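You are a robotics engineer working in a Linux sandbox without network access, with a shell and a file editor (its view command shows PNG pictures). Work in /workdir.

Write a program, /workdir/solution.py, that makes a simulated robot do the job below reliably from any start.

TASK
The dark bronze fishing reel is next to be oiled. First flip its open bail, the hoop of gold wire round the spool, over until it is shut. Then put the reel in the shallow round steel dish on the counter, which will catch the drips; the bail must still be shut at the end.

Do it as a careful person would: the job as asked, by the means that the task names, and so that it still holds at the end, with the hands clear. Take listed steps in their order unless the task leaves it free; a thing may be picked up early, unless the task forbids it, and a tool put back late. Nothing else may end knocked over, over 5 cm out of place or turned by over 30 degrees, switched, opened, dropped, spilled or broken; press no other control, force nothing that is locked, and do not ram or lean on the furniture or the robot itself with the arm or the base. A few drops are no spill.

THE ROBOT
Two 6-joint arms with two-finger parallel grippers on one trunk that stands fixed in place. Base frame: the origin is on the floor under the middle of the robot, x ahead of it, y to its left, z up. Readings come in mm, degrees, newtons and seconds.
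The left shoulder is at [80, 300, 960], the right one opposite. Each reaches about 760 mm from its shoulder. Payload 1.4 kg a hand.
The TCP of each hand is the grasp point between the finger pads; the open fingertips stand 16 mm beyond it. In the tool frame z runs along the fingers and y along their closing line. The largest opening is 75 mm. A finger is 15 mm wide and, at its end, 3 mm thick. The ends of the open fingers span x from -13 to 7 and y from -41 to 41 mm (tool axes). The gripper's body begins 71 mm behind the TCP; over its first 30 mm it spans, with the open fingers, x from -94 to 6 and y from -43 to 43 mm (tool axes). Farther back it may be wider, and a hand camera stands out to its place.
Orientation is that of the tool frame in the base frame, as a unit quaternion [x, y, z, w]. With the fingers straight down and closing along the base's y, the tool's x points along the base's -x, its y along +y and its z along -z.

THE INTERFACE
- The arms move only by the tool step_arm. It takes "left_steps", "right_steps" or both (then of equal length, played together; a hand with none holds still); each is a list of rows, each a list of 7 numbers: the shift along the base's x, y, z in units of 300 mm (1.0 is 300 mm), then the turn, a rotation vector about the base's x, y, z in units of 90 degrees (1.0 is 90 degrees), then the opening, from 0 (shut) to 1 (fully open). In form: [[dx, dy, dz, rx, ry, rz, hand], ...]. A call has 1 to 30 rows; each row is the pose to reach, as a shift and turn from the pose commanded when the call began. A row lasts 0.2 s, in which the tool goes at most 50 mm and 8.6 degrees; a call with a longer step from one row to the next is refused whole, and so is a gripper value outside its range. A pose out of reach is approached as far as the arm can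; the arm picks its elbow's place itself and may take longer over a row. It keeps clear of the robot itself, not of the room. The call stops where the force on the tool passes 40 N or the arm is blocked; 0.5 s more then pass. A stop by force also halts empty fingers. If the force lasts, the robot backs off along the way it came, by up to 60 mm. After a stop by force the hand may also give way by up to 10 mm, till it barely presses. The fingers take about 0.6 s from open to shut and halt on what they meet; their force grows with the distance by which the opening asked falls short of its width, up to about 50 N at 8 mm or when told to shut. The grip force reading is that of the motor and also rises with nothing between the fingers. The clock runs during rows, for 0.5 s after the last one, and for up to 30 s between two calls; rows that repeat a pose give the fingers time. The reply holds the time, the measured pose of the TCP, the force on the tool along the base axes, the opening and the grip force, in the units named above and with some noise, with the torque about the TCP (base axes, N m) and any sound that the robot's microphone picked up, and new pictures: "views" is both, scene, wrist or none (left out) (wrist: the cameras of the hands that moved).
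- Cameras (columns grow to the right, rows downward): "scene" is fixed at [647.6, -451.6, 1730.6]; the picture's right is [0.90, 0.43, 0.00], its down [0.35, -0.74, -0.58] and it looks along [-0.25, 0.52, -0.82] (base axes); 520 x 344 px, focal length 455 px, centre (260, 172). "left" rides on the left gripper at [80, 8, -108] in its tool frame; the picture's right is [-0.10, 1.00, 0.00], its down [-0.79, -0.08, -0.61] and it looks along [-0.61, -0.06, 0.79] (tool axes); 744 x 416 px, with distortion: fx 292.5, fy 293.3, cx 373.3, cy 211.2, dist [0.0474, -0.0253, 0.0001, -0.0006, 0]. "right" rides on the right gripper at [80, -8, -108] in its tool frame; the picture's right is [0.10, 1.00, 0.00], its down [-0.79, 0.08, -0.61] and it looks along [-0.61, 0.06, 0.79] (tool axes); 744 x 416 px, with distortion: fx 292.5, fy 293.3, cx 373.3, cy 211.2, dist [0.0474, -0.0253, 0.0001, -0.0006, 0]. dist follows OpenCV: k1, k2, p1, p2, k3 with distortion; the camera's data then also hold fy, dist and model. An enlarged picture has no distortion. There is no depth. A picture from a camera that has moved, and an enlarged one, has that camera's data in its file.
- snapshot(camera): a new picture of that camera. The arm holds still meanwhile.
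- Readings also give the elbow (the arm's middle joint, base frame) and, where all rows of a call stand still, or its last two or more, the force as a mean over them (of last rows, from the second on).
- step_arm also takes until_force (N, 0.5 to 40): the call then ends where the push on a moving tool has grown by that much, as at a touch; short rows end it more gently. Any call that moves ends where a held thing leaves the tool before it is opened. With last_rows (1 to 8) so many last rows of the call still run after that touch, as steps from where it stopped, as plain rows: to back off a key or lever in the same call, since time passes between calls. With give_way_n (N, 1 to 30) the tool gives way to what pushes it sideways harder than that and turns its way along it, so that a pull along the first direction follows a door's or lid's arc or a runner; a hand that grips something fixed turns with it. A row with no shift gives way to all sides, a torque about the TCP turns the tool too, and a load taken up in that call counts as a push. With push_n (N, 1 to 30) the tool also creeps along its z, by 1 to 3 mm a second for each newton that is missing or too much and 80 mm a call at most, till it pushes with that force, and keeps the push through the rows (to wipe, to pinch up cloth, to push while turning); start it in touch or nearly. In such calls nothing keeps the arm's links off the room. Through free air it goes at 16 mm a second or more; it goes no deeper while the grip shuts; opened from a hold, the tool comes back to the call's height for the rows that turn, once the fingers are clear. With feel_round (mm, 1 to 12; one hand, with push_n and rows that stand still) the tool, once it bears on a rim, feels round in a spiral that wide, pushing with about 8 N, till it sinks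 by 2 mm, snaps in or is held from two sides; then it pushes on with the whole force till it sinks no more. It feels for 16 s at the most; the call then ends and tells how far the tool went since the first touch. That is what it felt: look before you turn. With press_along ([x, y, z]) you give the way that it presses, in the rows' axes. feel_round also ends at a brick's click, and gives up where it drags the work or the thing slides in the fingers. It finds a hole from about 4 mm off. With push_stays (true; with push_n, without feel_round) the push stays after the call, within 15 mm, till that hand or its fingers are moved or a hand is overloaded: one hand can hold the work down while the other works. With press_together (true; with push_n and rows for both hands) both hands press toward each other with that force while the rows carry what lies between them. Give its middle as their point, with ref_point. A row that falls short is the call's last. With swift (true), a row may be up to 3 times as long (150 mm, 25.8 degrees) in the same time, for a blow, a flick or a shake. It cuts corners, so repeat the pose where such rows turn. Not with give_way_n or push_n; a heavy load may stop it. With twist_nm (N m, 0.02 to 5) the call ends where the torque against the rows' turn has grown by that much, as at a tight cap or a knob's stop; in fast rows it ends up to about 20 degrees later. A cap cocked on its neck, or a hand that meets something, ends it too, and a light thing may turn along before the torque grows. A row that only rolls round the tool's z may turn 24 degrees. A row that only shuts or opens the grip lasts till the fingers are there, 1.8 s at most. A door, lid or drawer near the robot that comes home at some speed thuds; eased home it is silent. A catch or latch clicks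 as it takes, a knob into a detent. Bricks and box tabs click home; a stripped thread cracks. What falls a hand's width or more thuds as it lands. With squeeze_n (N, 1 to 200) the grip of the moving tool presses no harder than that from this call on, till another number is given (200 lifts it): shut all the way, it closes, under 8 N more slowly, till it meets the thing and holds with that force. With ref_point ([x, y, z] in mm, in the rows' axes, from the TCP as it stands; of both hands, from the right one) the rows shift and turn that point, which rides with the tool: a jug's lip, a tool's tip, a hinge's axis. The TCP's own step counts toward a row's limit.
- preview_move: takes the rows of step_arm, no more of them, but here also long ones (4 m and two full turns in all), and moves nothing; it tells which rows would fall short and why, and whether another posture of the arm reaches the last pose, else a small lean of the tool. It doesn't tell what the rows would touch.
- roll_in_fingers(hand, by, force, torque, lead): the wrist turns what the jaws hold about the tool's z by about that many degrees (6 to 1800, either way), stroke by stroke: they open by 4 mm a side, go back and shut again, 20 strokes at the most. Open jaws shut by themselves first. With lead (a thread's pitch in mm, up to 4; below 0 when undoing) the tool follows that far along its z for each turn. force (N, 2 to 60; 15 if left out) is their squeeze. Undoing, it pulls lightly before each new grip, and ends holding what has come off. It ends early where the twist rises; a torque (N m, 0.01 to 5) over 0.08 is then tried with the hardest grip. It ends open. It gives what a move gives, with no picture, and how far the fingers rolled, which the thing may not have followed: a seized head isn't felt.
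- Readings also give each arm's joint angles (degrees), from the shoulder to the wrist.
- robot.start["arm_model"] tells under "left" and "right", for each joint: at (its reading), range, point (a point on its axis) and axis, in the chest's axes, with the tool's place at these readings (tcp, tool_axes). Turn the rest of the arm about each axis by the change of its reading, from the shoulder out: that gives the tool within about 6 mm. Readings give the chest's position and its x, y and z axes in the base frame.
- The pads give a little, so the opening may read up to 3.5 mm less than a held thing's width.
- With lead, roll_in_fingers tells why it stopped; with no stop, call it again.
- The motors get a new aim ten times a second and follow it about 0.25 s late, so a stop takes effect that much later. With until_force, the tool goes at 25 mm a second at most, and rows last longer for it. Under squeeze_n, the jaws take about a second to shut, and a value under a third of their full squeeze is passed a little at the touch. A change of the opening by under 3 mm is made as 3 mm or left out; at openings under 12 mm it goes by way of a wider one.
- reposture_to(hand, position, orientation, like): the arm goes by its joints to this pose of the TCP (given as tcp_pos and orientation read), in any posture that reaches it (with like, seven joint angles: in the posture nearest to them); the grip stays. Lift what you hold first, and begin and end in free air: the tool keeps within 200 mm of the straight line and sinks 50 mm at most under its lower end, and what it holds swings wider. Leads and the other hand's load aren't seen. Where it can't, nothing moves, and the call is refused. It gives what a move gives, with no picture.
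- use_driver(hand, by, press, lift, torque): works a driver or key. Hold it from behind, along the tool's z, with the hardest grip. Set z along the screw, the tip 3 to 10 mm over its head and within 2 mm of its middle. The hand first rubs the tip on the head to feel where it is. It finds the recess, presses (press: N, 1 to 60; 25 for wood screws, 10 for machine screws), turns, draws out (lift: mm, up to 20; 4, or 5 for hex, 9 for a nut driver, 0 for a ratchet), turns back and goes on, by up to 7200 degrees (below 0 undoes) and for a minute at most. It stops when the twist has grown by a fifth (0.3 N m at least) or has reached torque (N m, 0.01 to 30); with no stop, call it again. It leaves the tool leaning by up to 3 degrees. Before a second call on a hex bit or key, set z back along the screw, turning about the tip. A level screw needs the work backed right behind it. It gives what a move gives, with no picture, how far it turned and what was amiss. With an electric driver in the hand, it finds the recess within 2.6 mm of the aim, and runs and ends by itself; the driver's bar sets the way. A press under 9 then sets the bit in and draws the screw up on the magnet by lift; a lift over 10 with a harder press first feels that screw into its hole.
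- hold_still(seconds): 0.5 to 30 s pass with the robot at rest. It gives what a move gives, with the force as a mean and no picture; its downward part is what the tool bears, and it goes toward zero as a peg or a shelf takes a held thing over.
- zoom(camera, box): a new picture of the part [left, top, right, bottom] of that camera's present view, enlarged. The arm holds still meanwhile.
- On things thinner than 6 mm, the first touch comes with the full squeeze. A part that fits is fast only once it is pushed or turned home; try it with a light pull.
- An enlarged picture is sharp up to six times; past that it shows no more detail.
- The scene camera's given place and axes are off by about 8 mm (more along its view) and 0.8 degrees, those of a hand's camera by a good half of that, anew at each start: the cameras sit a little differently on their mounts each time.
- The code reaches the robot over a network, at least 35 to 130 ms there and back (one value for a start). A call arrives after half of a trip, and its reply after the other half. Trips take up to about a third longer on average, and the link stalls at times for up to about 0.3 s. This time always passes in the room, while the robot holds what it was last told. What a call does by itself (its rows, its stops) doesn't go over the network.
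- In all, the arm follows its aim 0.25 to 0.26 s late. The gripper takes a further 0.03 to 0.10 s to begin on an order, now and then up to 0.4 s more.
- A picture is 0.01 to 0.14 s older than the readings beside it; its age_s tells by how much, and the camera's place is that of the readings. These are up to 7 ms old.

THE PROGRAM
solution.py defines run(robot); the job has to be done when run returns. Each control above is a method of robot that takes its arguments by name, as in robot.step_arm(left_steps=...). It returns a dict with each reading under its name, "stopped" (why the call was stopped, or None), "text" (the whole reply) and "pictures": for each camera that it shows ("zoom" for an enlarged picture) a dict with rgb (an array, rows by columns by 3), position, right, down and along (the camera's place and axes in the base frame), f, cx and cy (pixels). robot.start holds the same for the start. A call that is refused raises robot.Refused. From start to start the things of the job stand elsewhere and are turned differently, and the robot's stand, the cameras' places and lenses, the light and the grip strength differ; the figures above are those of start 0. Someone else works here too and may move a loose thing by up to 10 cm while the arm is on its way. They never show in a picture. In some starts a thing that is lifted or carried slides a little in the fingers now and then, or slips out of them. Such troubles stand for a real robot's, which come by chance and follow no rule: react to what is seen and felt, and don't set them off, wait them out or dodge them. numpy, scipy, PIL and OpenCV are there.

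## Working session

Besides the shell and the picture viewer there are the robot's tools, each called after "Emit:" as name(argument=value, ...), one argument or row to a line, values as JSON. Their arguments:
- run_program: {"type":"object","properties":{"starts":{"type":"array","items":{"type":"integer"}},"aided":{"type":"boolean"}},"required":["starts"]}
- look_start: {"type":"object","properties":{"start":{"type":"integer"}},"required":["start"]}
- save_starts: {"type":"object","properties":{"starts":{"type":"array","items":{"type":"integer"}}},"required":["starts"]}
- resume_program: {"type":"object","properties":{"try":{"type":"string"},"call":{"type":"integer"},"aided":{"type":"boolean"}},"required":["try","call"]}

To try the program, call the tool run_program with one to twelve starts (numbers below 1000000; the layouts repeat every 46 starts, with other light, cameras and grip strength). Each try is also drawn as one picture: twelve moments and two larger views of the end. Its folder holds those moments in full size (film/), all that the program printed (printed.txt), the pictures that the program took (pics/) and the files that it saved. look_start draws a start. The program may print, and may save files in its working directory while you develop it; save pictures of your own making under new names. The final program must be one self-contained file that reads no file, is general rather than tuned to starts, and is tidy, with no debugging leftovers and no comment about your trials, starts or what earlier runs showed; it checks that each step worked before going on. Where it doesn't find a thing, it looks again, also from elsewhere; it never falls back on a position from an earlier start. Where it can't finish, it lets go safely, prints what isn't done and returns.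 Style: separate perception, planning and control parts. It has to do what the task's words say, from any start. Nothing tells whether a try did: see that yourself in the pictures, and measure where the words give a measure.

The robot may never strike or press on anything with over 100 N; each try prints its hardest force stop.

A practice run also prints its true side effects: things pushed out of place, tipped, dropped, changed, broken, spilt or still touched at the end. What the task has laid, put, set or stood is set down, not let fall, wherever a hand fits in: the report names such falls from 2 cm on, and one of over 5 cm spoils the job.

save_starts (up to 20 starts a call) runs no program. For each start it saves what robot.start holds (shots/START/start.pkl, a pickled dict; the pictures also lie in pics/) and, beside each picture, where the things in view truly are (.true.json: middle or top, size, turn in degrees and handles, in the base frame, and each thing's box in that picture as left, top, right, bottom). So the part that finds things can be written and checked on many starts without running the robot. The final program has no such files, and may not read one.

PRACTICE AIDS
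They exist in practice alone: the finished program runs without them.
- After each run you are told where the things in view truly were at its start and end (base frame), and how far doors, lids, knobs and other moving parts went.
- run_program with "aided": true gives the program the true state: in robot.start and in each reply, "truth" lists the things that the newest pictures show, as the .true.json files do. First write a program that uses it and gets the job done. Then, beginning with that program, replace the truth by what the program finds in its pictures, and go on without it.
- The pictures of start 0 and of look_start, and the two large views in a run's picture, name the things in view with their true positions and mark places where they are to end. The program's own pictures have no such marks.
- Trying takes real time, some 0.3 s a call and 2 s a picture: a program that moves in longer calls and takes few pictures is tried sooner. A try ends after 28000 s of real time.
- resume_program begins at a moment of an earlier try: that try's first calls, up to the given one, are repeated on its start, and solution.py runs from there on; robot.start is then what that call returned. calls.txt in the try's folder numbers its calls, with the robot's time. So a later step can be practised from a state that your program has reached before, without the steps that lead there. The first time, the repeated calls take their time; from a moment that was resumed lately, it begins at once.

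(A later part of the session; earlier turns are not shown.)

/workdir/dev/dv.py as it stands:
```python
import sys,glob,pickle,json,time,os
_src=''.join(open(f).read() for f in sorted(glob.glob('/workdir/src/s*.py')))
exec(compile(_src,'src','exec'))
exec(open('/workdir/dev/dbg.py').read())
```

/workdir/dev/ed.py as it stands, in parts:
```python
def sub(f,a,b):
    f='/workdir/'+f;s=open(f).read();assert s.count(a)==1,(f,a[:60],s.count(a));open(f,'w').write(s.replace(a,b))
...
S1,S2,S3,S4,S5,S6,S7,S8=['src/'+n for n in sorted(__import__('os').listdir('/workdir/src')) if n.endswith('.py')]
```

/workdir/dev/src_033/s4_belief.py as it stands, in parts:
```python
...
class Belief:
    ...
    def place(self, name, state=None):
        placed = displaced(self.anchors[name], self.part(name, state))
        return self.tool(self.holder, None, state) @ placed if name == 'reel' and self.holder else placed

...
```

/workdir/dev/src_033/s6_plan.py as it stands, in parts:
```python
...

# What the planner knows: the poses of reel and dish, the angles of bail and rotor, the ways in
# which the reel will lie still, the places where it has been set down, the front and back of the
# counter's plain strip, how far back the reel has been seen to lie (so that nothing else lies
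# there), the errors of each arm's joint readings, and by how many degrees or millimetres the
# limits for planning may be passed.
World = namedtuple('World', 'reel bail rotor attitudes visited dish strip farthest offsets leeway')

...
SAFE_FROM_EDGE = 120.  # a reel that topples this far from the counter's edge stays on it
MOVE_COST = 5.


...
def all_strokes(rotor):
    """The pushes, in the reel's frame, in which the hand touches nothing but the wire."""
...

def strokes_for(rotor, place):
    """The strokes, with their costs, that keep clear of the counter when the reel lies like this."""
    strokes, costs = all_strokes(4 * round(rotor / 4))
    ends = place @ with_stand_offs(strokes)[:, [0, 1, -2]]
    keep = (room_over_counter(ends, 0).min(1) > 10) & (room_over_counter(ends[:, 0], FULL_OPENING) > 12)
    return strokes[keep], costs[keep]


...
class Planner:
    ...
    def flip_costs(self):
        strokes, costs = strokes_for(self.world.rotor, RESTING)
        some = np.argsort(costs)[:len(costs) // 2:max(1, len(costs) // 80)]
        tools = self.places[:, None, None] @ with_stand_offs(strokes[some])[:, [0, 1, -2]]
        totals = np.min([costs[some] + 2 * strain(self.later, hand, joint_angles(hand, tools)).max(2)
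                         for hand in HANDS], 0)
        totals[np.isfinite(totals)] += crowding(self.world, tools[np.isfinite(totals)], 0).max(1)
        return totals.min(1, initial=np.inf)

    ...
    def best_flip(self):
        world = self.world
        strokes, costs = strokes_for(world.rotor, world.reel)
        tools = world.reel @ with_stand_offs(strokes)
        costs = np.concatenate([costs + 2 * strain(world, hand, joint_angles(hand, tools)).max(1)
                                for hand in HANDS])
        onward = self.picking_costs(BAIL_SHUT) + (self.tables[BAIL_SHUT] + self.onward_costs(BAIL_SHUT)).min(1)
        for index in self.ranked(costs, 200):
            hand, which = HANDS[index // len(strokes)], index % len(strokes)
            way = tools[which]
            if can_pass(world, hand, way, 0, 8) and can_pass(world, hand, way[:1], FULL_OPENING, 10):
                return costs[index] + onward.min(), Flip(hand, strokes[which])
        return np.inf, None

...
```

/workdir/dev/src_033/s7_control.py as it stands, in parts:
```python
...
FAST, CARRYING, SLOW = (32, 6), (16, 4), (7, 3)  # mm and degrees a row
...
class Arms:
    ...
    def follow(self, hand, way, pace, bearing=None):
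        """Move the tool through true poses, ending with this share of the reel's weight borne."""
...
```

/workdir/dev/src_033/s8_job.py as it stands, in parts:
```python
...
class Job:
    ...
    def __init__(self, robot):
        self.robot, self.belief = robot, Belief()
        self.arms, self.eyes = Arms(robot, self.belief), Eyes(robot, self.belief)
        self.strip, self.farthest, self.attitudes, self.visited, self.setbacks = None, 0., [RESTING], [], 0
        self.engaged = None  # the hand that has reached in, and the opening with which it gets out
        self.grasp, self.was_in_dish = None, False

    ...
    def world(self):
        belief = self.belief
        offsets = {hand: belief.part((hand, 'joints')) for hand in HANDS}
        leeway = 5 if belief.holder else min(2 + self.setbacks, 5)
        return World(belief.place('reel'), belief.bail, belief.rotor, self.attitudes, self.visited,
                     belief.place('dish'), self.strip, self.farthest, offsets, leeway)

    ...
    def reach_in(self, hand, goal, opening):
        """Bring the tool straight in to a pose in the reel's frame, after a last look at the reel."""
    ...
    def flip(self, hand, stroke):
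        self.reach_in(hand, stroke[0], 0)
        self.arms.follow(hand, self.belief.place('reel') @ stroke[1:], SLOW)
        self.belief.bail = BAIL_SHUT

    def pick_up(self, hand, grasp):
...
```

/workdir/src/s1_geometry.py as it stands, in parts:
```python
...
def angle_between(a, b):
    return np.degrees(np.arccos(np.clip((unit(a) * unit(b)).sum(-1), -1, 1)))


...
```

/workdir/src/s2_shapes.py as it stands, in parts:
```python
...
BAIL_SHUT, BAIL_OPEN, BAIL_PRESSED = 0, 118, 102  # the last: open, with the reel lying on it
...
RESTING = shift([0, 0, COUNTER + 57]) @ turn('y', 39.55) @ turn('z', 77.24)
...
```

```bash
cd /workdir; cp -r src dev/src_034; python3 - <<'E'
exec(open('dev/ed.py').read())
sub(S6,'''# What the planner knows: the poses of reel and dish, the angles of bail and rotor, the ways in
# which the reel will lie still, the places where it has been set down, the front and back of the
# counter's plain strip, how far back the reel has been seen to lie (so that nothing else lies
# there), the errors of each arm's joint readings, and by how many degrees or millimetres the
# limits for planning may be passed.
World = namedtuple('World', 'reel bail rotor attitudes visited dish strip farthest offsets leeway')''',
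'''# What the planner knows: the poses of reel and dish, the angles of bail and rotor, the ways in
# which the reel will lie still, the places where it has been set down, the strokes that the bail
# has been given, the front and back of the counter's plain strip, how far back the reel has been
# seen to lie (so that nothing else lies there), the errors of each arm's joint readings, and by
# how many degrees or millimetres the limits for planning may be passed.
World = namedtuple('World', 'reel bail rotor attitudes visited tried dish strip farthest offsets leeway')''')
sub(S6,'''def strokes_for(rotor, place):
    """The strokes, with their costs, that keep clear of the counter when the reel lies like this."""
    strokes, costs = all_strokes(4 * round(rotor / 4))
''','''def strokes_for(world, place):
    """The strokes, with their costs, that keep clear of the counter when the reel lies like this.

    A stroke costs more the more it is like one that has left the bail open.
    """
    strokes, costs = all_strokes(4 * round(world.rotor / 4))
    for stroke in world.tried:
        costs = costs + REPEAT_COST / (1 + (angle_between(strokes[:, 2, :3, 2], stroke[2, :3, 2]) / 20) ** 2)
''')
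sub(S6,'MOVE_COST = 5.\n','MOVE_COST, REPEAT_COST = 5., 4.\n')
sub(S6,'strokes_for(self.world.rotor, RESTING)','strokes_for(self.world, RESTING)')
sub(S6,'strokes_for(world.rotor, world.reel)','strokes_for(world, world.reel)')
sub(S8,'''        self.strip, self.farthest, self.attitudes, self.visited, self.setbacks = None, 0., [RESTING], [], 0
''','''        self.strip, self.farthest, self.attitudes = None, 0., [RESTING]
        self.visited, self.tried, self.setbacks = [], [], 0
''')
sub(S8,'''self.attitudes, self.visited,
                     belief''','''self.attitudes, self.visited, self.tried,
                     belief''')
sub(S8,'''        self.reach_in(hand, stroke[0], 0)
        self.arms.follow(hand, self.belief.place('reel') @ stroke[1:], SLOW)
        self.belief.bail = BAIL_SHUT
''','''        """Push the wire over, stage by stage so that the hand keeps to its arc."""
        self.reach_in(hand, stroke[0], 0)
        self.tried.append(stroke)
        for tool in self.belief.place('reel') @ stroke[1:]:
            self.arms.follow(hand, [tool], SLOW)
        self.belief.bail = BAIL_SHUT
''')
E
grep -n "World(" dev/*.py src/*.py; grep -n "strokes_for" dev/*.py; dev/mk.sh w0; cat src/s5_eyes.py
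```

```text
dev/d4.py:3:def W(b): return World(b.place('reel'),b.bail,b.rotor,b.place('dish'),(337,585),700,{h:b.part((h,'joints')) for h in HANDS})
dev/final_034.py:1591:        return World(belief.place('reel'), belief.bail, belief.rotor, self.attitudes, self.visited,
dev/p1.py:5:    return World(Q,118,0,[RESTING],[],shift(D),(FRONT[s],FRONT[s]+248),apply(Q,reel_mesh(118,0).corners)[:,0].max(),{h:ERRORS[h,'joints'][0] for h in HANDS},2)
dev/t3.py:3:w=World(Q,118,0,shift(D),{h:ERRORS[h,'joints'][0] for h in HANDS})
dev/x0.py:32:    def w(s,reel=True): return World(s.b.place('reel') if reel else None,s.b.bail,s.b.rotor,s.b.place('dish'),{h:s.b.part((h,'joints')) for h in HANDS})
src/s8_job.py:31:        return World(belief.place('reel'), belief.bail, belief.rotor, self.attitudes, self.visited, self.tried,
dev/final_034.py:1218:def strokes_for(rotor, place):
dev/final_034.py:1357:        strokes, costs = strokes_for(self.world.rotor, RESTING)
dev/final_034.py:1393:        strokes, costs = strokes_for(world.rotor, world.reel)
dev/t14.py:2:t=time.time();S,c=strokes_for(0,RESTING);print(len(S),time.time()-t)


# ======================================================================================
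# Perception: looking
# ======================================================================================

WINDOWS = list(itertools.product(range(380, 860, 150), range(-450, 451, 150)))
# How far (turn and shift) a thing may be from where it is believed to be, case by case.
UNMOVED = {'reel': (.3, .3, .7, .7, .7, .2), 'dish': (0, 0, 0, .7, .7, 0)}
NUDGED = {'reel': (1, 1, 4, 4, 4, .7), 'dish': (0, 0, 0, 3, 3, 0)}
ON_COUNTER = {'reel': (1, 1, 12, 25, 25, 1), 'dish': (.3, .3, .1, 25, 25, .7)}
LEVEL, ANY_WAY_UP = (.3, .3, 4, 10, 10, 1), (6, 6, 12, 25, 25, 4)
SETTLED, SLID = (2, 4, 2, 1, 1, 1), (12, 12, 12, 5, 3, 5)  # of the reel in the fingers, in tool axes
WRIST_PLAY = (0, 0, 0, 4, 4, 5)  # of an arm's joints
# The share of a thing's outline that must lie on edges, and the length of it that must show.
GOOD_FIT = {'reel': (.42, 100), 'dish': (.25, 100), **dict.fromkeys(HANDS, (.6, 100))}
GOOD_FIND = {'reel': (.46, 350), 'dish': (.39, 250)}
CLEAR_FIT = .55
LEAST_LIKENESS = {'reel': 9, 'dish': 6}


def cube(centres, radii):
    corners = np.array(list(itertools.product((-.8, .8), repeat=3)))
    return centres[:, None] + np.reshape(radii, (-1, 1, 1)) * corners


def padded(points, margin):
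    return cube(points, margin).reshape(-1, 3)


def tilt_of(reel):
    """By how many degrees a reel in this pose leans from the way it rests on the counter."""
    return angle_between(reel[2, :3], RESTING[2, :3])


def likely_steps(covariance):
    """Turns 10 degrees apart that cover a pose's uncertainty, each with the shift that goes with it."""
    variances, axes = np.linalg.eigh(covariance[:3, :3])
    reaches = np.minimum(np.sqrt(variances) / 4, 18)
    grid = np.array(list(itertools.product(*(range(-int(reach), int(reach) + 1) for reach in reaches))))
    turns = 10 * grid[norm(grid / reaches) <= 1] @ axes.T
    return turns @ np.linalg.solve(covariance[:3, :3], covariance[:3])


class Eyes:
    """Takes pictures, and turns them into knowledge for the belief."""

    def __init__(self, robot, belief):
        self.robot, self.belief = robot, belief
        self.first_picture = Picture('scene', robot.start['pictures']['scene'])
        self.latest = {'scene': self.first_picture}
        self.finger_looks = dict.fromkeys(HANDS, 0)
        self.bail_seen = False

    def snapshot(self, camera):
        self.latest[camera] = Picture(camera, self.robot.snapshot(camera=camera)['pictures'][camera])
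        return self.latest[camera]

    def close_up(self, camera, name, margin):
        """A picture of the thing that is as large as the camera can make it, if it is in view."""
        belief = self.belief
        whole = self.latest.get(camera) or self.snapshot(camera)
        if camera in HANDS:
            whole = copy.copy(whole)
            whole.joints = belief.joints[camera]
        cloud = apply(belief.in_camera(whole, name), belief.mesh(name).corners[::7])
        pixels, inside = whole.project(padded(cloud, margin))
        if inside.mean() < .2:
            return None
        limit = np.array(whole.rgb.shape[1::-1])
        low, high = np.maximum(pixels.min(0), 0), np.minimum(pixels.max(0), limit)
        share = max(((high - low) / limit).max(), 1 / 6)
        if share > .8:
            return self.snapshot(camera)
        low = np.clip((low + high - share * limit) / 2, 0, limit * (1 - share))
        reply = self.robot.zoom(camera=camera, box=[int(edge) for edge in (*low, *(low + share * limit))])
        return Picture(camera, reply['pictures']['zoom'])

    def in_the_way(self, picture, name, distance):
        """Clouds of points, in the camera's frame, that may cover a thing that far from it."""
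        belief, clouds = self.belief, []
        for hand in HANDS:
            if hand == picture.camera:
                tool = belief.tool(hand, picture.joints)
                clouds.append(apply(tool, list(itertools.product((-96, 10), (-66, 66), (-60, -100)))))
                if name != hand:
                    for _, corners in belief.mesh(hand).tubes:
                        clouds += [apply(tool, padded(piece, 3)) for piece in (corners[:24], corners[20:])]
            elif picture.camera == 'scene':
                joints = belief.joints[hand] + belief.part((hand, 'joints'))
                centres, radii = arm_balls(hand, joints, round(belief.openings[hand]))
                nearness = np.maximum(0, 1 - norm(centres - picture.reported[:3, 3]) / distance)
                clouds += list(cube(centres, radii + 3 + 30 * nearness))
        if name == 'dish' and 'reel' in belief.anchors:
            clouds += [apply(belief.place('reel'), padded(corners, 3))
                       for part, corners in belief.mesh('reel').tubes if part != 'wire']
        camera = inverse(belief.camera(picture))
        return [cloud for cloud in (apply(camera, cloud) for cloud in clouds) if norm(cloud).min() < distance + 60]

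    def fit(self, picture, name):
        """Fit the thing to the picture, near where it is expected."""
        expected, covariance = self.belief.expect(picture, name)
        mesh, hidden = self.belief.mesh(name), self.in_the_way(picture, name, norm(expected[:3, 3]))
        sight = aim(apply(expected, mesh.centre))[:3, :3]
        into_sight = sight.T @ expected[:3, :3]
        *across, depth = np.sqrt(np.diag(into_sight @ covariance[3:, 3:] @ into_sight.T))
        start = expected
        if max(across) > 2.5:
            guesses = [shift(sight[:, 2] * away) @ expected @ to_pose(step)
                       for step in (likely_steps(covariance) if name == 'reel' else np.zeros((1, 6)))
                       for away in ((0, -1.2 * depth, 1.2 * depth) if depth > 5 else (0,))]
            radius = mesh.radius + min(3 * max(across), 130)
            start = View(picture, apply(expected, mesh.centre), radius, 2., hidden).search(mesh, guesses)[0][1]
        for scale, spreads in ((1., (3, 3, 2, 2, 1.5, 1.5)), (.5, (2.5, 2, 1.5, 1.2))):
            view = View(picture, apply(start, mesh.centre), mesh.radius, scale, hidden)
            fit = view.refine(mesh, start, spreads, expected, np.linalg.inv(covariance))
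            start = fit.pose
        return fit, view

    def fit_with_bail(self, picture):
        """Fit the reel, trying out the bail and rotor as they seem to stand; tells if they were seen."""
        belief = self.belief
        fit, view = self.fit(picture, 'reel')
        for _ in range(3):
            angles = view.read_bail(belief.mesh('reel'), fit.pose, belief.rotor)
            if not angles or angles[0] == belief.bail and abs(angles[1] - belief.rotor) <= 2:
                break
            before, (belief.bail, belief.rotor) = (belief.bail, belief.rotor), angles
            other = self.fit(picture, 'reel')
            if other[0].quality < fit.quality - .02:
                belief.bail, belief.rotor = before
                break
            fit, view = other
        return fit, bool(angles) and angles[0] == belief.bail and abs(angles[1] - belief.rotor) < 12

    def fit_reel(self, picture):
        """Where a first fit is unclear, try again with allowance for a nudge and for play in the wrist."""
        belief = self.belief
        first = self.fit_with_bail(picture)
        if first[0].quality < CLEAR_FIT and not belief.holder:
            known = belief.saved()
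            belief.doubt('reel', NUDGED['reel'])
            if picture.camera in HANDS:
                belief.doubt((picture.camera, 'joints'), WRIST_PLAY)
            second = self.fit_with_bail(picture)
            if second[0].quality > first[0].quality + .04:
                return second
            belief.restore(known)
        return first

    def study(self, picture, name, demands=GOOD_FIT):
        """Learn from the picture if it shows the thing well; tells whether it did."""
        belief, (least_quality, least_seen) = self.belief, demands[name]
        known = belief.saved()
        fit, bail_seen = self.fit_reel(picture) if name == 'reel' else (self.fit(picture, name)[0], False)
        if fit.quality < least_quality or fit.seen < least_seen:
            belief.restore(known)
            return False
        self.bail_seen |= bail_seen
        belief.learn(picture, name, fit)
        if name == 'reel' and not belief.holder and 3 < tilt_of(belief.place(name)) < 25:
            self.try_level(picture, fit.quality)
        return True

    def try_level(self, picture, quality):
        """A turned rotor can make the reel seem to lean; see whether it fits better lying level."""
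        belief = self.belief
        known, reel = belief.saved(), belief.place('reel')
        level = shift([*reel[:2, 3], 0]) @ turn('z', heading(reel[:3, 2])) @ RESTING
        belief.assume('reel', level, LEVEL)
        fit = self.fit_with_bail(picture)[0]
        if fit.quality > quality:
            belief.learn(picture, 'reel', fit)
        else:
            belief.restore(known)

    def look(self, camera, name, margin=15, demands=GOOD_FIT):
        """Look for the thing where it is believed to be; tells whether it is there."""
        if camera in HANDS and self.finger_looks[camera] < 2 and self.belief.openings[camera] > 65:
            self.finger_looks[camera] += self.study(self.snapshot(camera), camera)
        picture = self.close_up(camera, name, margin)
        return picture is not None and self.study(picture, name, demands)

    def sightings(self, picture, name, attitudes, windows):
        """The thing's best likeness in each of these attitudes near each of these places, best first."""
        mesh, camera, found = self.belief.mesh(name), self.belief.camera(picture), []
        for x, y in windows:
            near = apply(inverse(camera), padded(np.array([[x, y, attitudes[0][2, 3]]]), 70))
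            middle = near.mean(0)
            if not picture.project(near)[1].any() or unit(camera[:3, :3] @ middle)[2] > -.35:
                continue
            view = View(picture, middle, mesh.radius + 82, 2.4, self.in_the_way(picture, name, norm(middle)))
            for attitude in attitudes:
                poses = turn('z', np.arange(0, 360, 15 if name == 'reel' else 360)) @ attitude
                score, X = view.search(mesh, inverse(camera) @ shift([x, y, 0]) @ poses)[0]
                ray, place = (camera @ X)[:3, 3] - camera[:3, 3], camera @ X
                spot = camera[:3, 3] + ray * (attitude[2, 3] - camera[2, 3]) / ray[2]
                turned = poses[np.argmax((poses[:, :3, :3] * place[:3, :3]).sum((1, 2)))]
                if score > LEAST_LIKENESS[name] and abs(spot[:2] - [x, y]).max() < 130:
                    found.append((score, pose(turned[:3, :3], spot)))
        places = []
        for _, place in sorted(found, key=lambda entry: -entry[0]):
            if all(norm(difference(other, place)) > 35 for other in places):
                places.append(place)
        return places[:3]

    def candidates(self, camera, name):
        """Poses worth a close look: where the thing last was, all over the counter, and toppled."""
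        last = self.belief.place(name) if name in self.belief.anchors else None
        if last is not None:
            yield last
        picture = self.snapshot(camera)
        yield from self.sightings(picture, name, [RESTING if name == 'reel' else shift([0, 0, COUNTER])], WINDOWS)
        if name == 'reel' and last is not None:
            yield from self.sightings(picture, name, TOPPLED, [last[:2, 3]])

    def find(self, camera, name):
        """Search all that the camera sees of the counter; tells whether the thing was found."""
        belief = self.belief
        for place in self.candidates(camera, name):
            known = belief.saved()
            upright = name == 'dish' or tilt_of(place) < 1
            belief.assume(name, place, ON_COUNTER[name] if upright else ANY_WAY_UP)
            if self.look(camera, name, margin=35, demands=GOOD_FIND):
                return True
            belief.restore(known)
        return False

    def plain_strip(self):
        """From where to where (along x) the counter round the dish is plain.

        Two pictures are pooled, in which the arms cover different parts of it.
        """
        middle = self.belief.place('dish')[0, 3]
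        xs, ys = middle + np.arange(-280, 281, 4.), np.arange(-450, 451, 6.)
        grid = np.stack(np.broadcast_arrays(xs[:, None], ys, COUNTER), -1)
        samples = [picture.sample(apply(inverse(self.belief.camera(picture)), grid), .8)
                   for picture in (self.first_picture, self.snapshot('scene'))]
        rgb, seen = (np.concatenate(halves, 1) for halves in zip(*samples))
        tones = np.ma.masked_invalid(np.where(seen[..., None], np.log(rgb + 10), np.nan))
        steps = tones[4:] - tones[:-4]
        edges = xs[2:-2][(abs(np.ma.median(steps, 1).filled(1)).max(1) > .03) | (steps.count(1)[:, 0] < 12)]
        return (min(edges[edges < middle].max(initial=middle - 230), middle - 35),
                max(edges[edges > middle].min(initial=middle + 230), middle + 25))
```

```bash
cd /workdir; sed -i 's/World(Q,118,0,\[RESTING\],\[\],shift/World(Q,118,0,[RESTING],[],[],shift/' dev/p1.py; grep -n "World(" dev/p1.py | head -2
```

```text
5:    return World(Q,118,0,[RESTING],[],[],shift(D),(FRONT[s],FRONT[s]+248),apply(Q,reel_mesh(118,0).corners)[:,0].max(),{h:ERRORS[h,'joints'][0] for h in HANDS},2)
```

Emit:
run_program(
  starts=[346,116,202,392,254,248],
)

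```text
start 346: the program ran to its end; ended at 241 s after 96 calls; force stops 0; side effects: none; picture: runs/037_start346/film.png
truly, at the start (base frame, mm): bronze reel bail middle [581.0, 207.0, 987.0], turned to 118.0 degrees (shut 0.0, open 118.0); bronze reel middle [513.0, 232.0, 949.0], turned -156.0 degrees; parts dish middle [460.0, -247.0, 911.0], turned 173.0 degrees; bronze reel rotor middle [540.0, 204.0, 960.0], turned to -1.7 degrees (shut 0.0, open 360.0); bronze reel spool middle [553.0, 214.0, 980.0], turned -156.0 degrees; bronze reel drag knob middle [567.0, 226.0, 1002.0], turned -156.0 degrees; bronze reel crank middle [562.0, 212.0, 917.0], turned to -0.3 degrees (shut 0.0, open 360.0); bronze reel grip middle [612.0, 234.0, 917.0], turned to 1.9 degrees (shut 0.0, open 360.0)
truly, at the end (base frame, mm): bronze reel bail middle [487.0, -253.0, 1004.0], turned to -0.0 degrees (shut 0.0, open 118.0); bronze reel middle [443.0, -222.0, 951.0], turned -150.0 degrees; parts dish middle [460.0, -247.0, 911.0], turned 173.0 degrees; bronze reel spool middle [485.0, -232.0, 982.0], turned -150.0 degrees; bronze reel drag knob middle [497.0, -216.0, 1003.0], turned -150.0 degrees; bronze reel rotor middle [474.0, -246.0, 963.0], turned to -1.2 degrees (shut 0.0, open 360.0); bronze reel crank middle [494.0, -237.0, 920.0], turned to -0.2 degrees (shut 0.0, open 360.0)
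truly, parts that move: bronze reel bail turns from 0 (shut) to 118 (open) degrees: 118 at the start, -0 to 118 on the way, -0 at the end; bronze reel rotor turns from 0 (shut) to 360 (open) degrees: -1.7 at the start, -4.1 to -1.2 on the way, -1.2 at the end; bronze reel crank turns from 0 (shut) to 360 (open) degrees: -0.3 at the start, -0.8 to -0.2 on the way, -0.2 at the end; bronze reel grip turns from 0 (shut) to 360 (open) degrees: 1.9 at the start, 1.8 to 32.1 on the way, 30.9 at the end; bronze reel anti-reverse switch turns from -22 (shut) to 22 (open) degrees: -22 at the start, -22 to -22 on the way, -22 at the end; small silver reel rotor turns from 0 (shut) to 360 (open) degrees: -0 at the start, -0 to -0 on the way, -0 at the end; small silver reel crank turns from 0 (shut) to 360 (open) degrees: -0 at the start, -0 to -0 on the way, -0 at the end; small silver reel grip turns from 0 (shut) to 360 (open) degrees: 0 at the start, 0 to 0 on the way, 0 at the end
Done: the bail is shut and the reel lies in the dish.
Fl(74,14) Fl(86,11) Ll(67,21) calls 96 t 240 cpu 110 fails 0

start 116: the program ran to its end; ended at 231 s after 100 calls; force stops 0; side effects: none; picture: runs/037_start116/film.png
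truly, at the start (base frame, mm): bronze reel bail middle [581.0, 207.0, 987.0], turned to 118.0 degrees (shut 0.0, open 118.0); bronze reel middle [513.0, 232.0, 949.0], turned -156.0 degrees; parts dish middle [460.0, -247.0, 911.0], turned 173.0 degrees; bronze reel rotor middle [540.0, 204.0, 960.0], turned to -1.7 degrees (shut 0.0, open 360.0); bronze reel spool middle [553.0, 214.0, 980.0], turned -156.0 degrees; bronze reel drag knob middle [567.0, 226.0, 1002.0], turned -156.0 degrees; bronze reel crank middle [562.0, 212.0, 917.0], turned to -0.3 degrees (shut 0.0, open 360.0); bronze reel grip middle [612.0, 234.0, 917.0], turned to 1.9 degrees (shut 0.0, open 360.0)
truly, at the end (base frame, mm): bronze reel bail middle [484.0, -253.0, 1004.0], turned to -0.0 degrees (shut 0.0, open 118.0); bronze reel middle [442.0, -223.0, 951.0], turned -150.0 degrees; parts dish middle [460.0, -247.0, 911.0], turned 173.0 degrees; bronze reel spool middle [484.0, -233.0, 982.0], turned -150.0 degrees; bronze reel drag knob middle [496.0, -217.0, 1003.0], turned -150.0 degrees; bronze reel rotor middle [473.0, -246.0, 963.0], turned to 2.2 degrees (shut 0.0, open 360.0); bronze reel crank middle [493.0, -238.0, 920.0], turned to 0.4 degrees (shut 0.0, open 360.0); bronze reel grip middle [540.0, -209.0, 917.0], turned to 32.3 degrees (shut 0.0, open 360.0)
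truly, parts that move: bronze reel bail turns from 0 (shut) to 118 (open) degrees: 118 at the start, -0 to 118 on the way, -0 at the end; bronze reel rotor turns from 0 (shut) to 360 (open) degrees: -1.7 at the start, -4.2 to 2.2 on the way, 2.2 at the end; bronze reel crank turns from 0 (shut) to 360 (open) degrees: -0.3 at the start, -0.8 to 0.4 on the way, 0.4 at the end; bronze reel grip turns from 0 (shut) to 360 (open) degrees: 1.9 at the start, 1.9 to 33.1 on the way, 32.3 at the end; small silver reel rotor turns from 0 (shut) to 360 (open) degrees: -0 at the start, -0 to -0 on the way, -0 at the end; small silver reel bail turns from 0 (shut) to 118 (open) degrees: -0 at the start, -0 to -0 on the way, -0 at the end; small silver reel crank turns from 0 (shut) to 360 (open) degrees: -0 at the start, -0 to -0 on the way, -0 at the end; small silver reel grip turns from 0 (shut) to 360 (open) degrees: 0 at the start, 0 to 0 on the way, 0 at the end
Done: the bail is shut and the reel lies in the dish.
Fl(74,14) Fl(86,11) Ll(67,21) calls 100 t 229 cpu 97 fails 0

start 202: the program ran to its end; ended at 295 s after 134 calls; force stops 0; side effects: none; picture: runs/037_start202/film.png
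truly, at the start (base frame, mm): bronze reel bail middle [564.0, 73.0, 986.0], turned to 118.0 degrees (shut 0.0, open 118.0); bronze reel middle [496.0, 100.0, 949.0], turned -157.0 degrees; parts dish middle [477.0, -157.0, 911.0], turned 84.0 degrees; bronze reel rotor middle [522.0, 71.0, 960.0], turned to -2.7 degrees (shut 0.0, open 360.0); bronze reel spool middle [535.0, 81.0, 980.0], turned -157.0 degrees; bronze reel drag knob middle [549.0, 93.0, 1002.0], turned -157.0 degrees
truly, at the end (base frame, mm): bronze reel bail middle [501.0, -168.0, 1004.0], turned to -0.0 degrees (shut 0.0, open 118.0); bronze reel middle [463.0, -132.0, 951.0], turned -159.0 degrees; parts dish middle [477.0, -157.0, 911.0], turned 84.0 degrees; bronze reel anti-reverse switch middle [488.0, -193.0, 950.0], turned to -22.0 degrees (shut -22.0, open 22.0); bronze reel rotor middle [490.0, -159.0, 963.0], turned to 1.3 degrees (shut 0.0, open 360.0); bronze reel spool middle [503.0, -148.0, 982.0], turned -159.0 degrees; bronze reel drag knob middle [517.0, -134.0, 1003.0], turned -159.0 degrees
truly, parts that move: bronze reel bail turns from 0 (shut) to 118 (open) degrees: 118 at the start, -0 to 118 on the way, -0 at the end; bronze reel rotor turns from 0 (shut) to 360 (open) degrees: -2.7 at the start, -4.1 to 1.3 on the way, 1.3 at the end; small silver reel rotor turns from 0 (shut) to 360 (open) degrees: -0 at the start, -0 to -0 on the way, -0 at the end; medium silver reel rotor turns from 0 (shut) to 360 (open) degrees: -0 at the start, -0 to -0 on the way, -0 at the end; bronze reel crank turns from 0 (shut) to 360 (open) degrees: -0.5 at the start, -0.8 to 0.2 on the way, 0.2 at the end; bronze reel grip turns from 0 (shut) to 360 (open) degrees: 1.6 at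 the start, 1.6 to 21.5 on the way, 20.9 at the end; bronze reel anti-reverse switch turns from -22 (shut) to 22 (open) degrees: -22 at the start, -22 to -22 on the way, -22 at the end; medium silver reel crank turns from 0 (shut) to 360 (open) degrees: -0 at the start, -0 to -0 on the way, -0 at the end
Done: the bail is shut and the reel lies in the dish.
Fl(62,27) Fl(74,14) Fl(71,1) Ll(67,21) calls 134 t 293 cpu 117 fails 4

start 392: the program ran to its end; ended at 254 s after 100 calls; force stops 0; side effects: none; picture: runs/037_start392/film.png
truly, at the start (base frame, mm): bronze reel bail middle [581.0, 207.0, 987.0], turned to 118.0 degrees (shut 0.0, open 118.0); bronze reel middle [513.0, 232.0, 949.0], turned -156.0 degrees; parts dish middle [460.0, -247.0, 911.0], turned 173.0 degrees; bronze reel rotor middle [540.0, 204.0, 960.0], turned to -1.7 degrees (shut 0.0, open 360.0); bronze reel spool middle [553.0, 214.0, 980.0], turned -156.0 degrees; bronze reel drag knob middle [567.0, 226.0, 1002.0], turned -156.0 degrees; bronze reel crank middle [562.0, 212.0, 917.0], turned to -0.3 degrees (shut 0.0, open 360.0); bronze reel grip middle [612.0, 234.0, 917.0], turned to 1.9 degrees (shut 0.0, open 360.0)
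truly, at the end (base frame, mm): bronze reel bail middle [486.0, -255.0, 1004.0], turned to -0.0 degrees (shut 0.0, open 118.0); bronze reel middle [443.0, -225.0, 951.0], turned -150.0 degrees; parts dish middle [460.0, -247.0, 911.0], turned 173.0 degrees; bronze reel anti-reverse switch middle [477.0, -281.0, 950.0], turned to -22.0 degrees (shut -22.0, open 22.0); bronze reel spool middle [485.0, -234.0, 982.0], turned -150.0 degrees; bronze reel drag knob middle [497.0, -219.0, 1003.0], turned -150.0 degrees; bronze reel rotor middle [474.0, -248.0, 963.0], turned to -0.1 degrees (shut 0.0, open 360.0); bronze reel crank middle [494.0, -240.0, 920.0], turned to -0.0 degrees (shut 0.0, open 360.0)
truly, parts that move: bronze reel bail turns from 0 (shut) to 118 (open) degrees: 118 at the start, -0 to 118 on the way, -0 at the end; bronze reel rotor turns from 0 (shut) to 360 (open) degrees: -1.7 at the start, -4.4 to 0 on the way, -0.1 at the end; bronze reel crank turns from 0 (shut) to 360 (open) degrees: -0.3 at the start, -0.9 to 0 on the way, -0 at the end; bronze reel grip turns from 0 (shut) to 360 (open) degrees: 1.9 at the start, 1.8 to 29.7 on the way, 29.7 at the end; bronze reel anti-reverse switch turns from -22 (shut) to 22 (open) degrees: -22 at the start, -22 to -22 on the way, -22 at the end; small silver reel rotor turns from 0 (shut) to 360 (open) degrees: -0 at the start, -0 to -0 on the way, -0 at the end; small silver reel bail turns from 0 (shut) to 118 (open) degrees: -0 at the start, -0 to -0 on the way, -0 at the end; small silver reel crank turns from 0 (shut) to 360 (open) degrees: -0 at the start, -0 to -0 on the way, -0 at the end
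Done: the bail is shut and the reel lies in the dish.
Fl(74,14) Fl(83,9) Ll(67,21) calls 100 t 253 cpu 119 fails 1

start 254: the program ran to its end; ended at 264 s after 104 calls; force stops 0; side effects: none; picture: runs/037_start254/film.png
truly, at the start (base frame, mm): bronze reel bail middle [581.0, 207.0, 987.0], turned to 118.0 degrees (shut 0.0, open 118.0); bronze reel middle [513.0, 232.0, 949.0], turned -156.0 degrees; parts dish middle [460.0, -247.0, 911.0], turned 173.0 degrees; bronze reel rotor middle [540.0, 204.0, 960.0], turned to -1.7 degrees (shut 0.0, open 360.0); bronze reel spool middle [553.0, 214.0, 980.0], turned -156.0 degrees; bronze reel drag knob middle [567.0, 226.0, 1002.0], turned -156.0 degrees; bronze reel crank middle [562.0, 212.0, 917.0], turned to -0.3 degrees (shut 0.0, open 360.0); bronze reel grip middle [612.0, 234.0, 917.0], turned to 1.9 degrees (shut 0.0, open 360.0)
truly, at the end (base frame, mm): bronze reel bail middle [487.0, -251.0, 1003.0], turned to -0.0 degrees (shut 0.0, open 118.0); bronze reel middle [438.0, -228.0, 951.0], turned -141.0 degrees; parts dish middle [460.0, -248.0, 911.0], turned 173.0 degrees; bronze reel spool middle [480.0, -231.0, 982.0], turned -141.0 degrees; bronze reel drag knob middle [490.0, -214.0, 1003.0], turned -141.0 degrees; bronze reel rotor middle [472.0, -246.0, 963.0], turned to -3.5 degrees (shut 0.0, open 360.0); bronze reel anti-reverse switch middle [480.0, -278.0, 950.0], turned to -22.0 degrees (shut -22.0, open 22.0); bronze reel crank middle [490.0, -235.0, 920.0], turned to -0.7 degrees (shut 0.0, open 360.0)
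truly, parts that move: bronze reel bail turns from 0 (shut) to 118 (open) degrees: 118 at the start, -0 to 118 on the way, -0 at the end; bronze reel rotor turns from 0 (shut) to 360 (open) degrees: -1.7 at the start, -4.1 to -1.7 on the way, -3.5 at the end; bronze reel crank turns from 0 (shut) to 360 (open) degrees: -0.3 at the start, -0.8 to -0.3 on the way, -0.7 at the end; bronze reel grip turns from 0 (shut) to 360 (open) degrees: 1.9 at the start, 1.8 to 16.3 on the way, 13.9 at the end; bronze reel anti-reverse switch turns from -22 (shut) to 22 (open) degrees: -22 at the start, -22 to -22 on the way, -22 at the end; small silver reel rotor turns from 0 (shut) to 360 (open) degrees: -0 at the start, -0 to -0 on the way, -0 at the end; small silver reel crank turns from 0 (shut) to 360 (open) degrees: -0 at the start, -0 to -0 on the way, -0 at the end; small silver reel grip turns from 0 (shut) to 360 (open) degrees: 0 at the start, 0 to 0 on the way, 0 at the end
Done: the bail is shut and the reel lies in the dish.
Fl(74,14) Fl(83,9) Ll(74,27) calls 104 t 262 cpu 112 fails 0

start 248: the program ran to its end; ended at 172 s after 75 calls; force stops 0; side effects: none; picture: runs/037_start248/film.png
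truly, at the start (base frame, mm): bronze reel bail middle [564.0, 73.0, 986.0], turned to 118.0 degrees (shut 0.0, open 118.0); bronze reel middle [496.0, 100.0, 949.0], turned -157.0 degrees; parts dish middle [477.0, -157.0, 911.0], turned 84.0 degrees; bronze reel rotor middle [522.0, 71.0, 960.0], turned to -2.7 degrees (shut 0.0, open 360.0); bronze reel crank middle [544.0, 78.0, 917.0], turned to -0.5 degrees (shut 0.0, open 360.0); bronze reel spool middle [535.0, 81.0, 980.0], turned -157.0 degrees; bronze reel drag knob middle [549.0, 93.0, 1002.0], turned -157.0 degrees; bronze reel grip middle [594.0, 100.0, 917.0], turned to 1.6 degrees (shut 0.0, open 360.0)
truly, at the end (base frame, mm): bronze reel bail middle [495.0, -164.0, 1005.0], turned to -0.0 degrees (shut 0.0, open 118.0); bronze reel middle [463.0, -126.0, 951.0], turned -164.0 degrees; parts dish middle [477.0, -157.0, 911.0], turned 84.0 degrees; bronze reel anti-reverse switch middle [482.0, -189.0, 950.0], turned to -22.0 degrees (shut -22.0, open 22.0); bronze reel rotor middle [488.0, -156.0, 963.0], turned to 5.8 degrees (shut 0.0, open 360.0); bronze reel spool middle [501.0, -145.0, 982.0], turned -164.0 degrees; bronze reel drag knob middle [517.0, -133.0, 1003.0], turned -164.0 degrees
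truly, parts that move: bronze reel bail turns from 0 (shut) to 118 (open) degrees: 118 at the start, -0 to 118 on the way, -0 at the end; bronze reel rotor turns from 0 (shut) to 360 (open) degrees: -2.7 at the start, -4 to 5.8 on the way, 5.8 at the end; bronze reel crank turns from 0 (shut) to 360 (open) degrees: -0.5 at the start, -0.8 to 1.1 on the way, 1.1 at the end; bronze reel grip turns from 0 (shut) to 360 (open) degrees: 1.6 at the start, 1.6 to 5.3 on the way, 4.9 at the end; medium silver reel rotor turns from 0 (shut) to 360 (open) degrees: -0 at the start, -0 to -0 on the way, -0 at the end; small silver reel rotor turns from 0 (shut) to 360 (open) degrees: -0 at the start, -0 to -0 on the way, -0 at the end; small silver reel bail turns from 0 (shut) to 118 (open) degrees: -0 at the start, -0 to -0 on the way, -0 at the end; bronze reel anti-reverse switch turns from -22 (shut) to 22 (open) degrees: -22 at the start, -22 to -22 on the way, -22 at the end
Done: the bail is shut and the reel lies in the dish.
Fl(63,21) Ll(67,21) calls 75 t 170 cpu 73 fails 0
```

```bash
cd /workdir; cat dev/c1.py; cat /tmp/f1.py; grep -n -A6 "flip" runs/037_start346/notes.txt | head -50
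```

```text
import pickle,sys,numpy as np
np.set_printoptions(precision=1,suppress=True,linewidth=200)
C=pickle.load(open(f'/workdir/runs/{sys.argv[1]}/calls.pkl','rb'));h=sys.argv[2]
for i in range(int(sys.argv[3]),int(sys.argv[4])):
    k,kw,o=C[i]
    if h+'_tcp_pos' in o: print(i,k[:6],len(kw.get(h+'_steps',[])),'t',o.get('t'),np.array(o[h+'_tcp_pos']),'F',np.array(o[h+'_force']),'open',o[h+'_opening'],'gf',o[h+'_gripper_force'],np.array(o[h+'_joint angles']).round(),[l[:80] for l in o['text'].split('\n') if 'sound' in l or 'heard' in l])
    else: print(i,k)
exec(open('/workdir/dev/dv.py').read())
import re
def _dir(T): d=-(RESTING@T)[:3,2];return '(%d,%d)'%(heading(d),np.degrees(np.arcsin(d[2])))
def depth(P):
    # how deep points (tool frame) lie in the shut fingers, wire radius included
    z=P[...,2];back,front,inner,outer=(np.interp(-z,-FINGER[:,0],c) for c in FINGER.T[1:])
    d=np.stack([z-16.8,back-P[...,0],P[...,0]-front,abs(P[...,1])-outer],-1)
    return 1.1-(norm(np.maximum(d,0))+np.minimum(d.max(-1),0))
A=np.arange(118,20,-1.);WP=wire_points();W=apply(bail_frame(A),WP)
def dense(st,n=10): return np.concatenate([[displaced(a,difference(a,b)*k/n) for k in range(1,n+1)] for a,b in zip(st,st[1:])])
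def least(way):
    hit=(depth(apply(inverse(way)[:,None],WP) if 0 else np.einsum('nij,apj->napi',inverse(way)[:,:3,:3],W)+inverse(way)[:,None,None,:3,3])>0).any(-1)
    i=0;best=0
    for h in hit:
        while i<len(A)-1 and h[i]: i+=1
        while i>0 and not h[i-1]: i-=1
        best=max(best,i)
    return A[best]
if __name__=='__main__':
  for d in sorted(glob.glob('runs/0[23][0-9]_start*')):
    if int(d[5:8])<26 or not os.path.exists(d+'/notes.txt') or d[5:8]=='036': continue
    N=open(d+'/notes.txt').read().split('\n');L=None
    for k,n in enumerate(N):
        if ' flip ' not in n: continue
        L=L or pickle.load(open(d+'/log.pkl','rb'));C=pickle.load(open(d+'/calls.pkl','rb'));tag=n.split()[3];h={'l':'left','r':'right'}[tag[1]]
        bo=next((j for j in range(k,len(N)) if 'back_out' in N[j]),None);c=int(N[bo].split()[0][1:])
        if any('SETBACK' in x for x in N[k:bo]): continue
        i=max(int(re.search(r'#(\d+)',x).group(1)) for x in N[k:bo] if '#' in x)
        b=Belief();b.__dict__.update(copy.deepcopy(L[i+1][3]));b0=L[i][3]
        def tool(c):
            o=C[c][2];return inverse(b.place('reel'))@b.tool(h,joint_angles(h,pose(Rotation.from_quat(o[h+'_orientation']).as_matrix(),o[h+'_tcp_pos'])))
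        S,_=all_strokes(4*round(b0['rotor']/4));T1,T0=tool(c),tool(c-1)
        st=S[np.argmin([norm(difference(s[0],T0))+norm(difference(s[-1],T1)) for s in S])]
        ok='bail 0' in next(x for x in N[bo:] if 'bail' in x)
        way=dense(turn('z',b0['rotor'])@st);e=difference(st[-1],T1)
        print(d[5:],tag,'ok  ' if ok else 'FAIL','r%d'%b0['rotor'],'start',difference(st[0],T0)[3:],'end',e[3:],'least %d'%least(way),'with end error %d'%least(shift(e[3:])@way))
10:c15 t64 flip Fl(74,14)
11-   #4 c18 left left 0.79 245 ok  d  
12-   #5 c19 left reel 0.70 758 ok bail 118 0 d [ 0.5  0.   0.9  2.6  0.8 -0.1] 
13-c19 t75 set_grip (('left', 0), array([547.8, 320.3, 979. ]))
14-c26 t86 back_out 
15-c26 t86 set_grip (('left', 0), array([ 541.1,  265.5, 1014.1]))
16-c28 t90 survey 
--
23:c36 t116 flip Fl(86,11)
24-   #11 c39 left reel 0.63 693 ok bail 118 2 d [ 0.3 -0.1  0.1  0.8  0.9 -0.2] 
25-c39 t133 set_grip (('left', 0), array([543. , 316. , 981.4]))
26-c47 t145 back_out 
27-c47 t145 set_grip (('left', 0), array([ 543.7,  262.6, 1015.2]))
28-c49 t148 survey 
29-c51 t153 set_grip (('left', 75.0), array([ 281.5,  404.6, 1216.5]))
```

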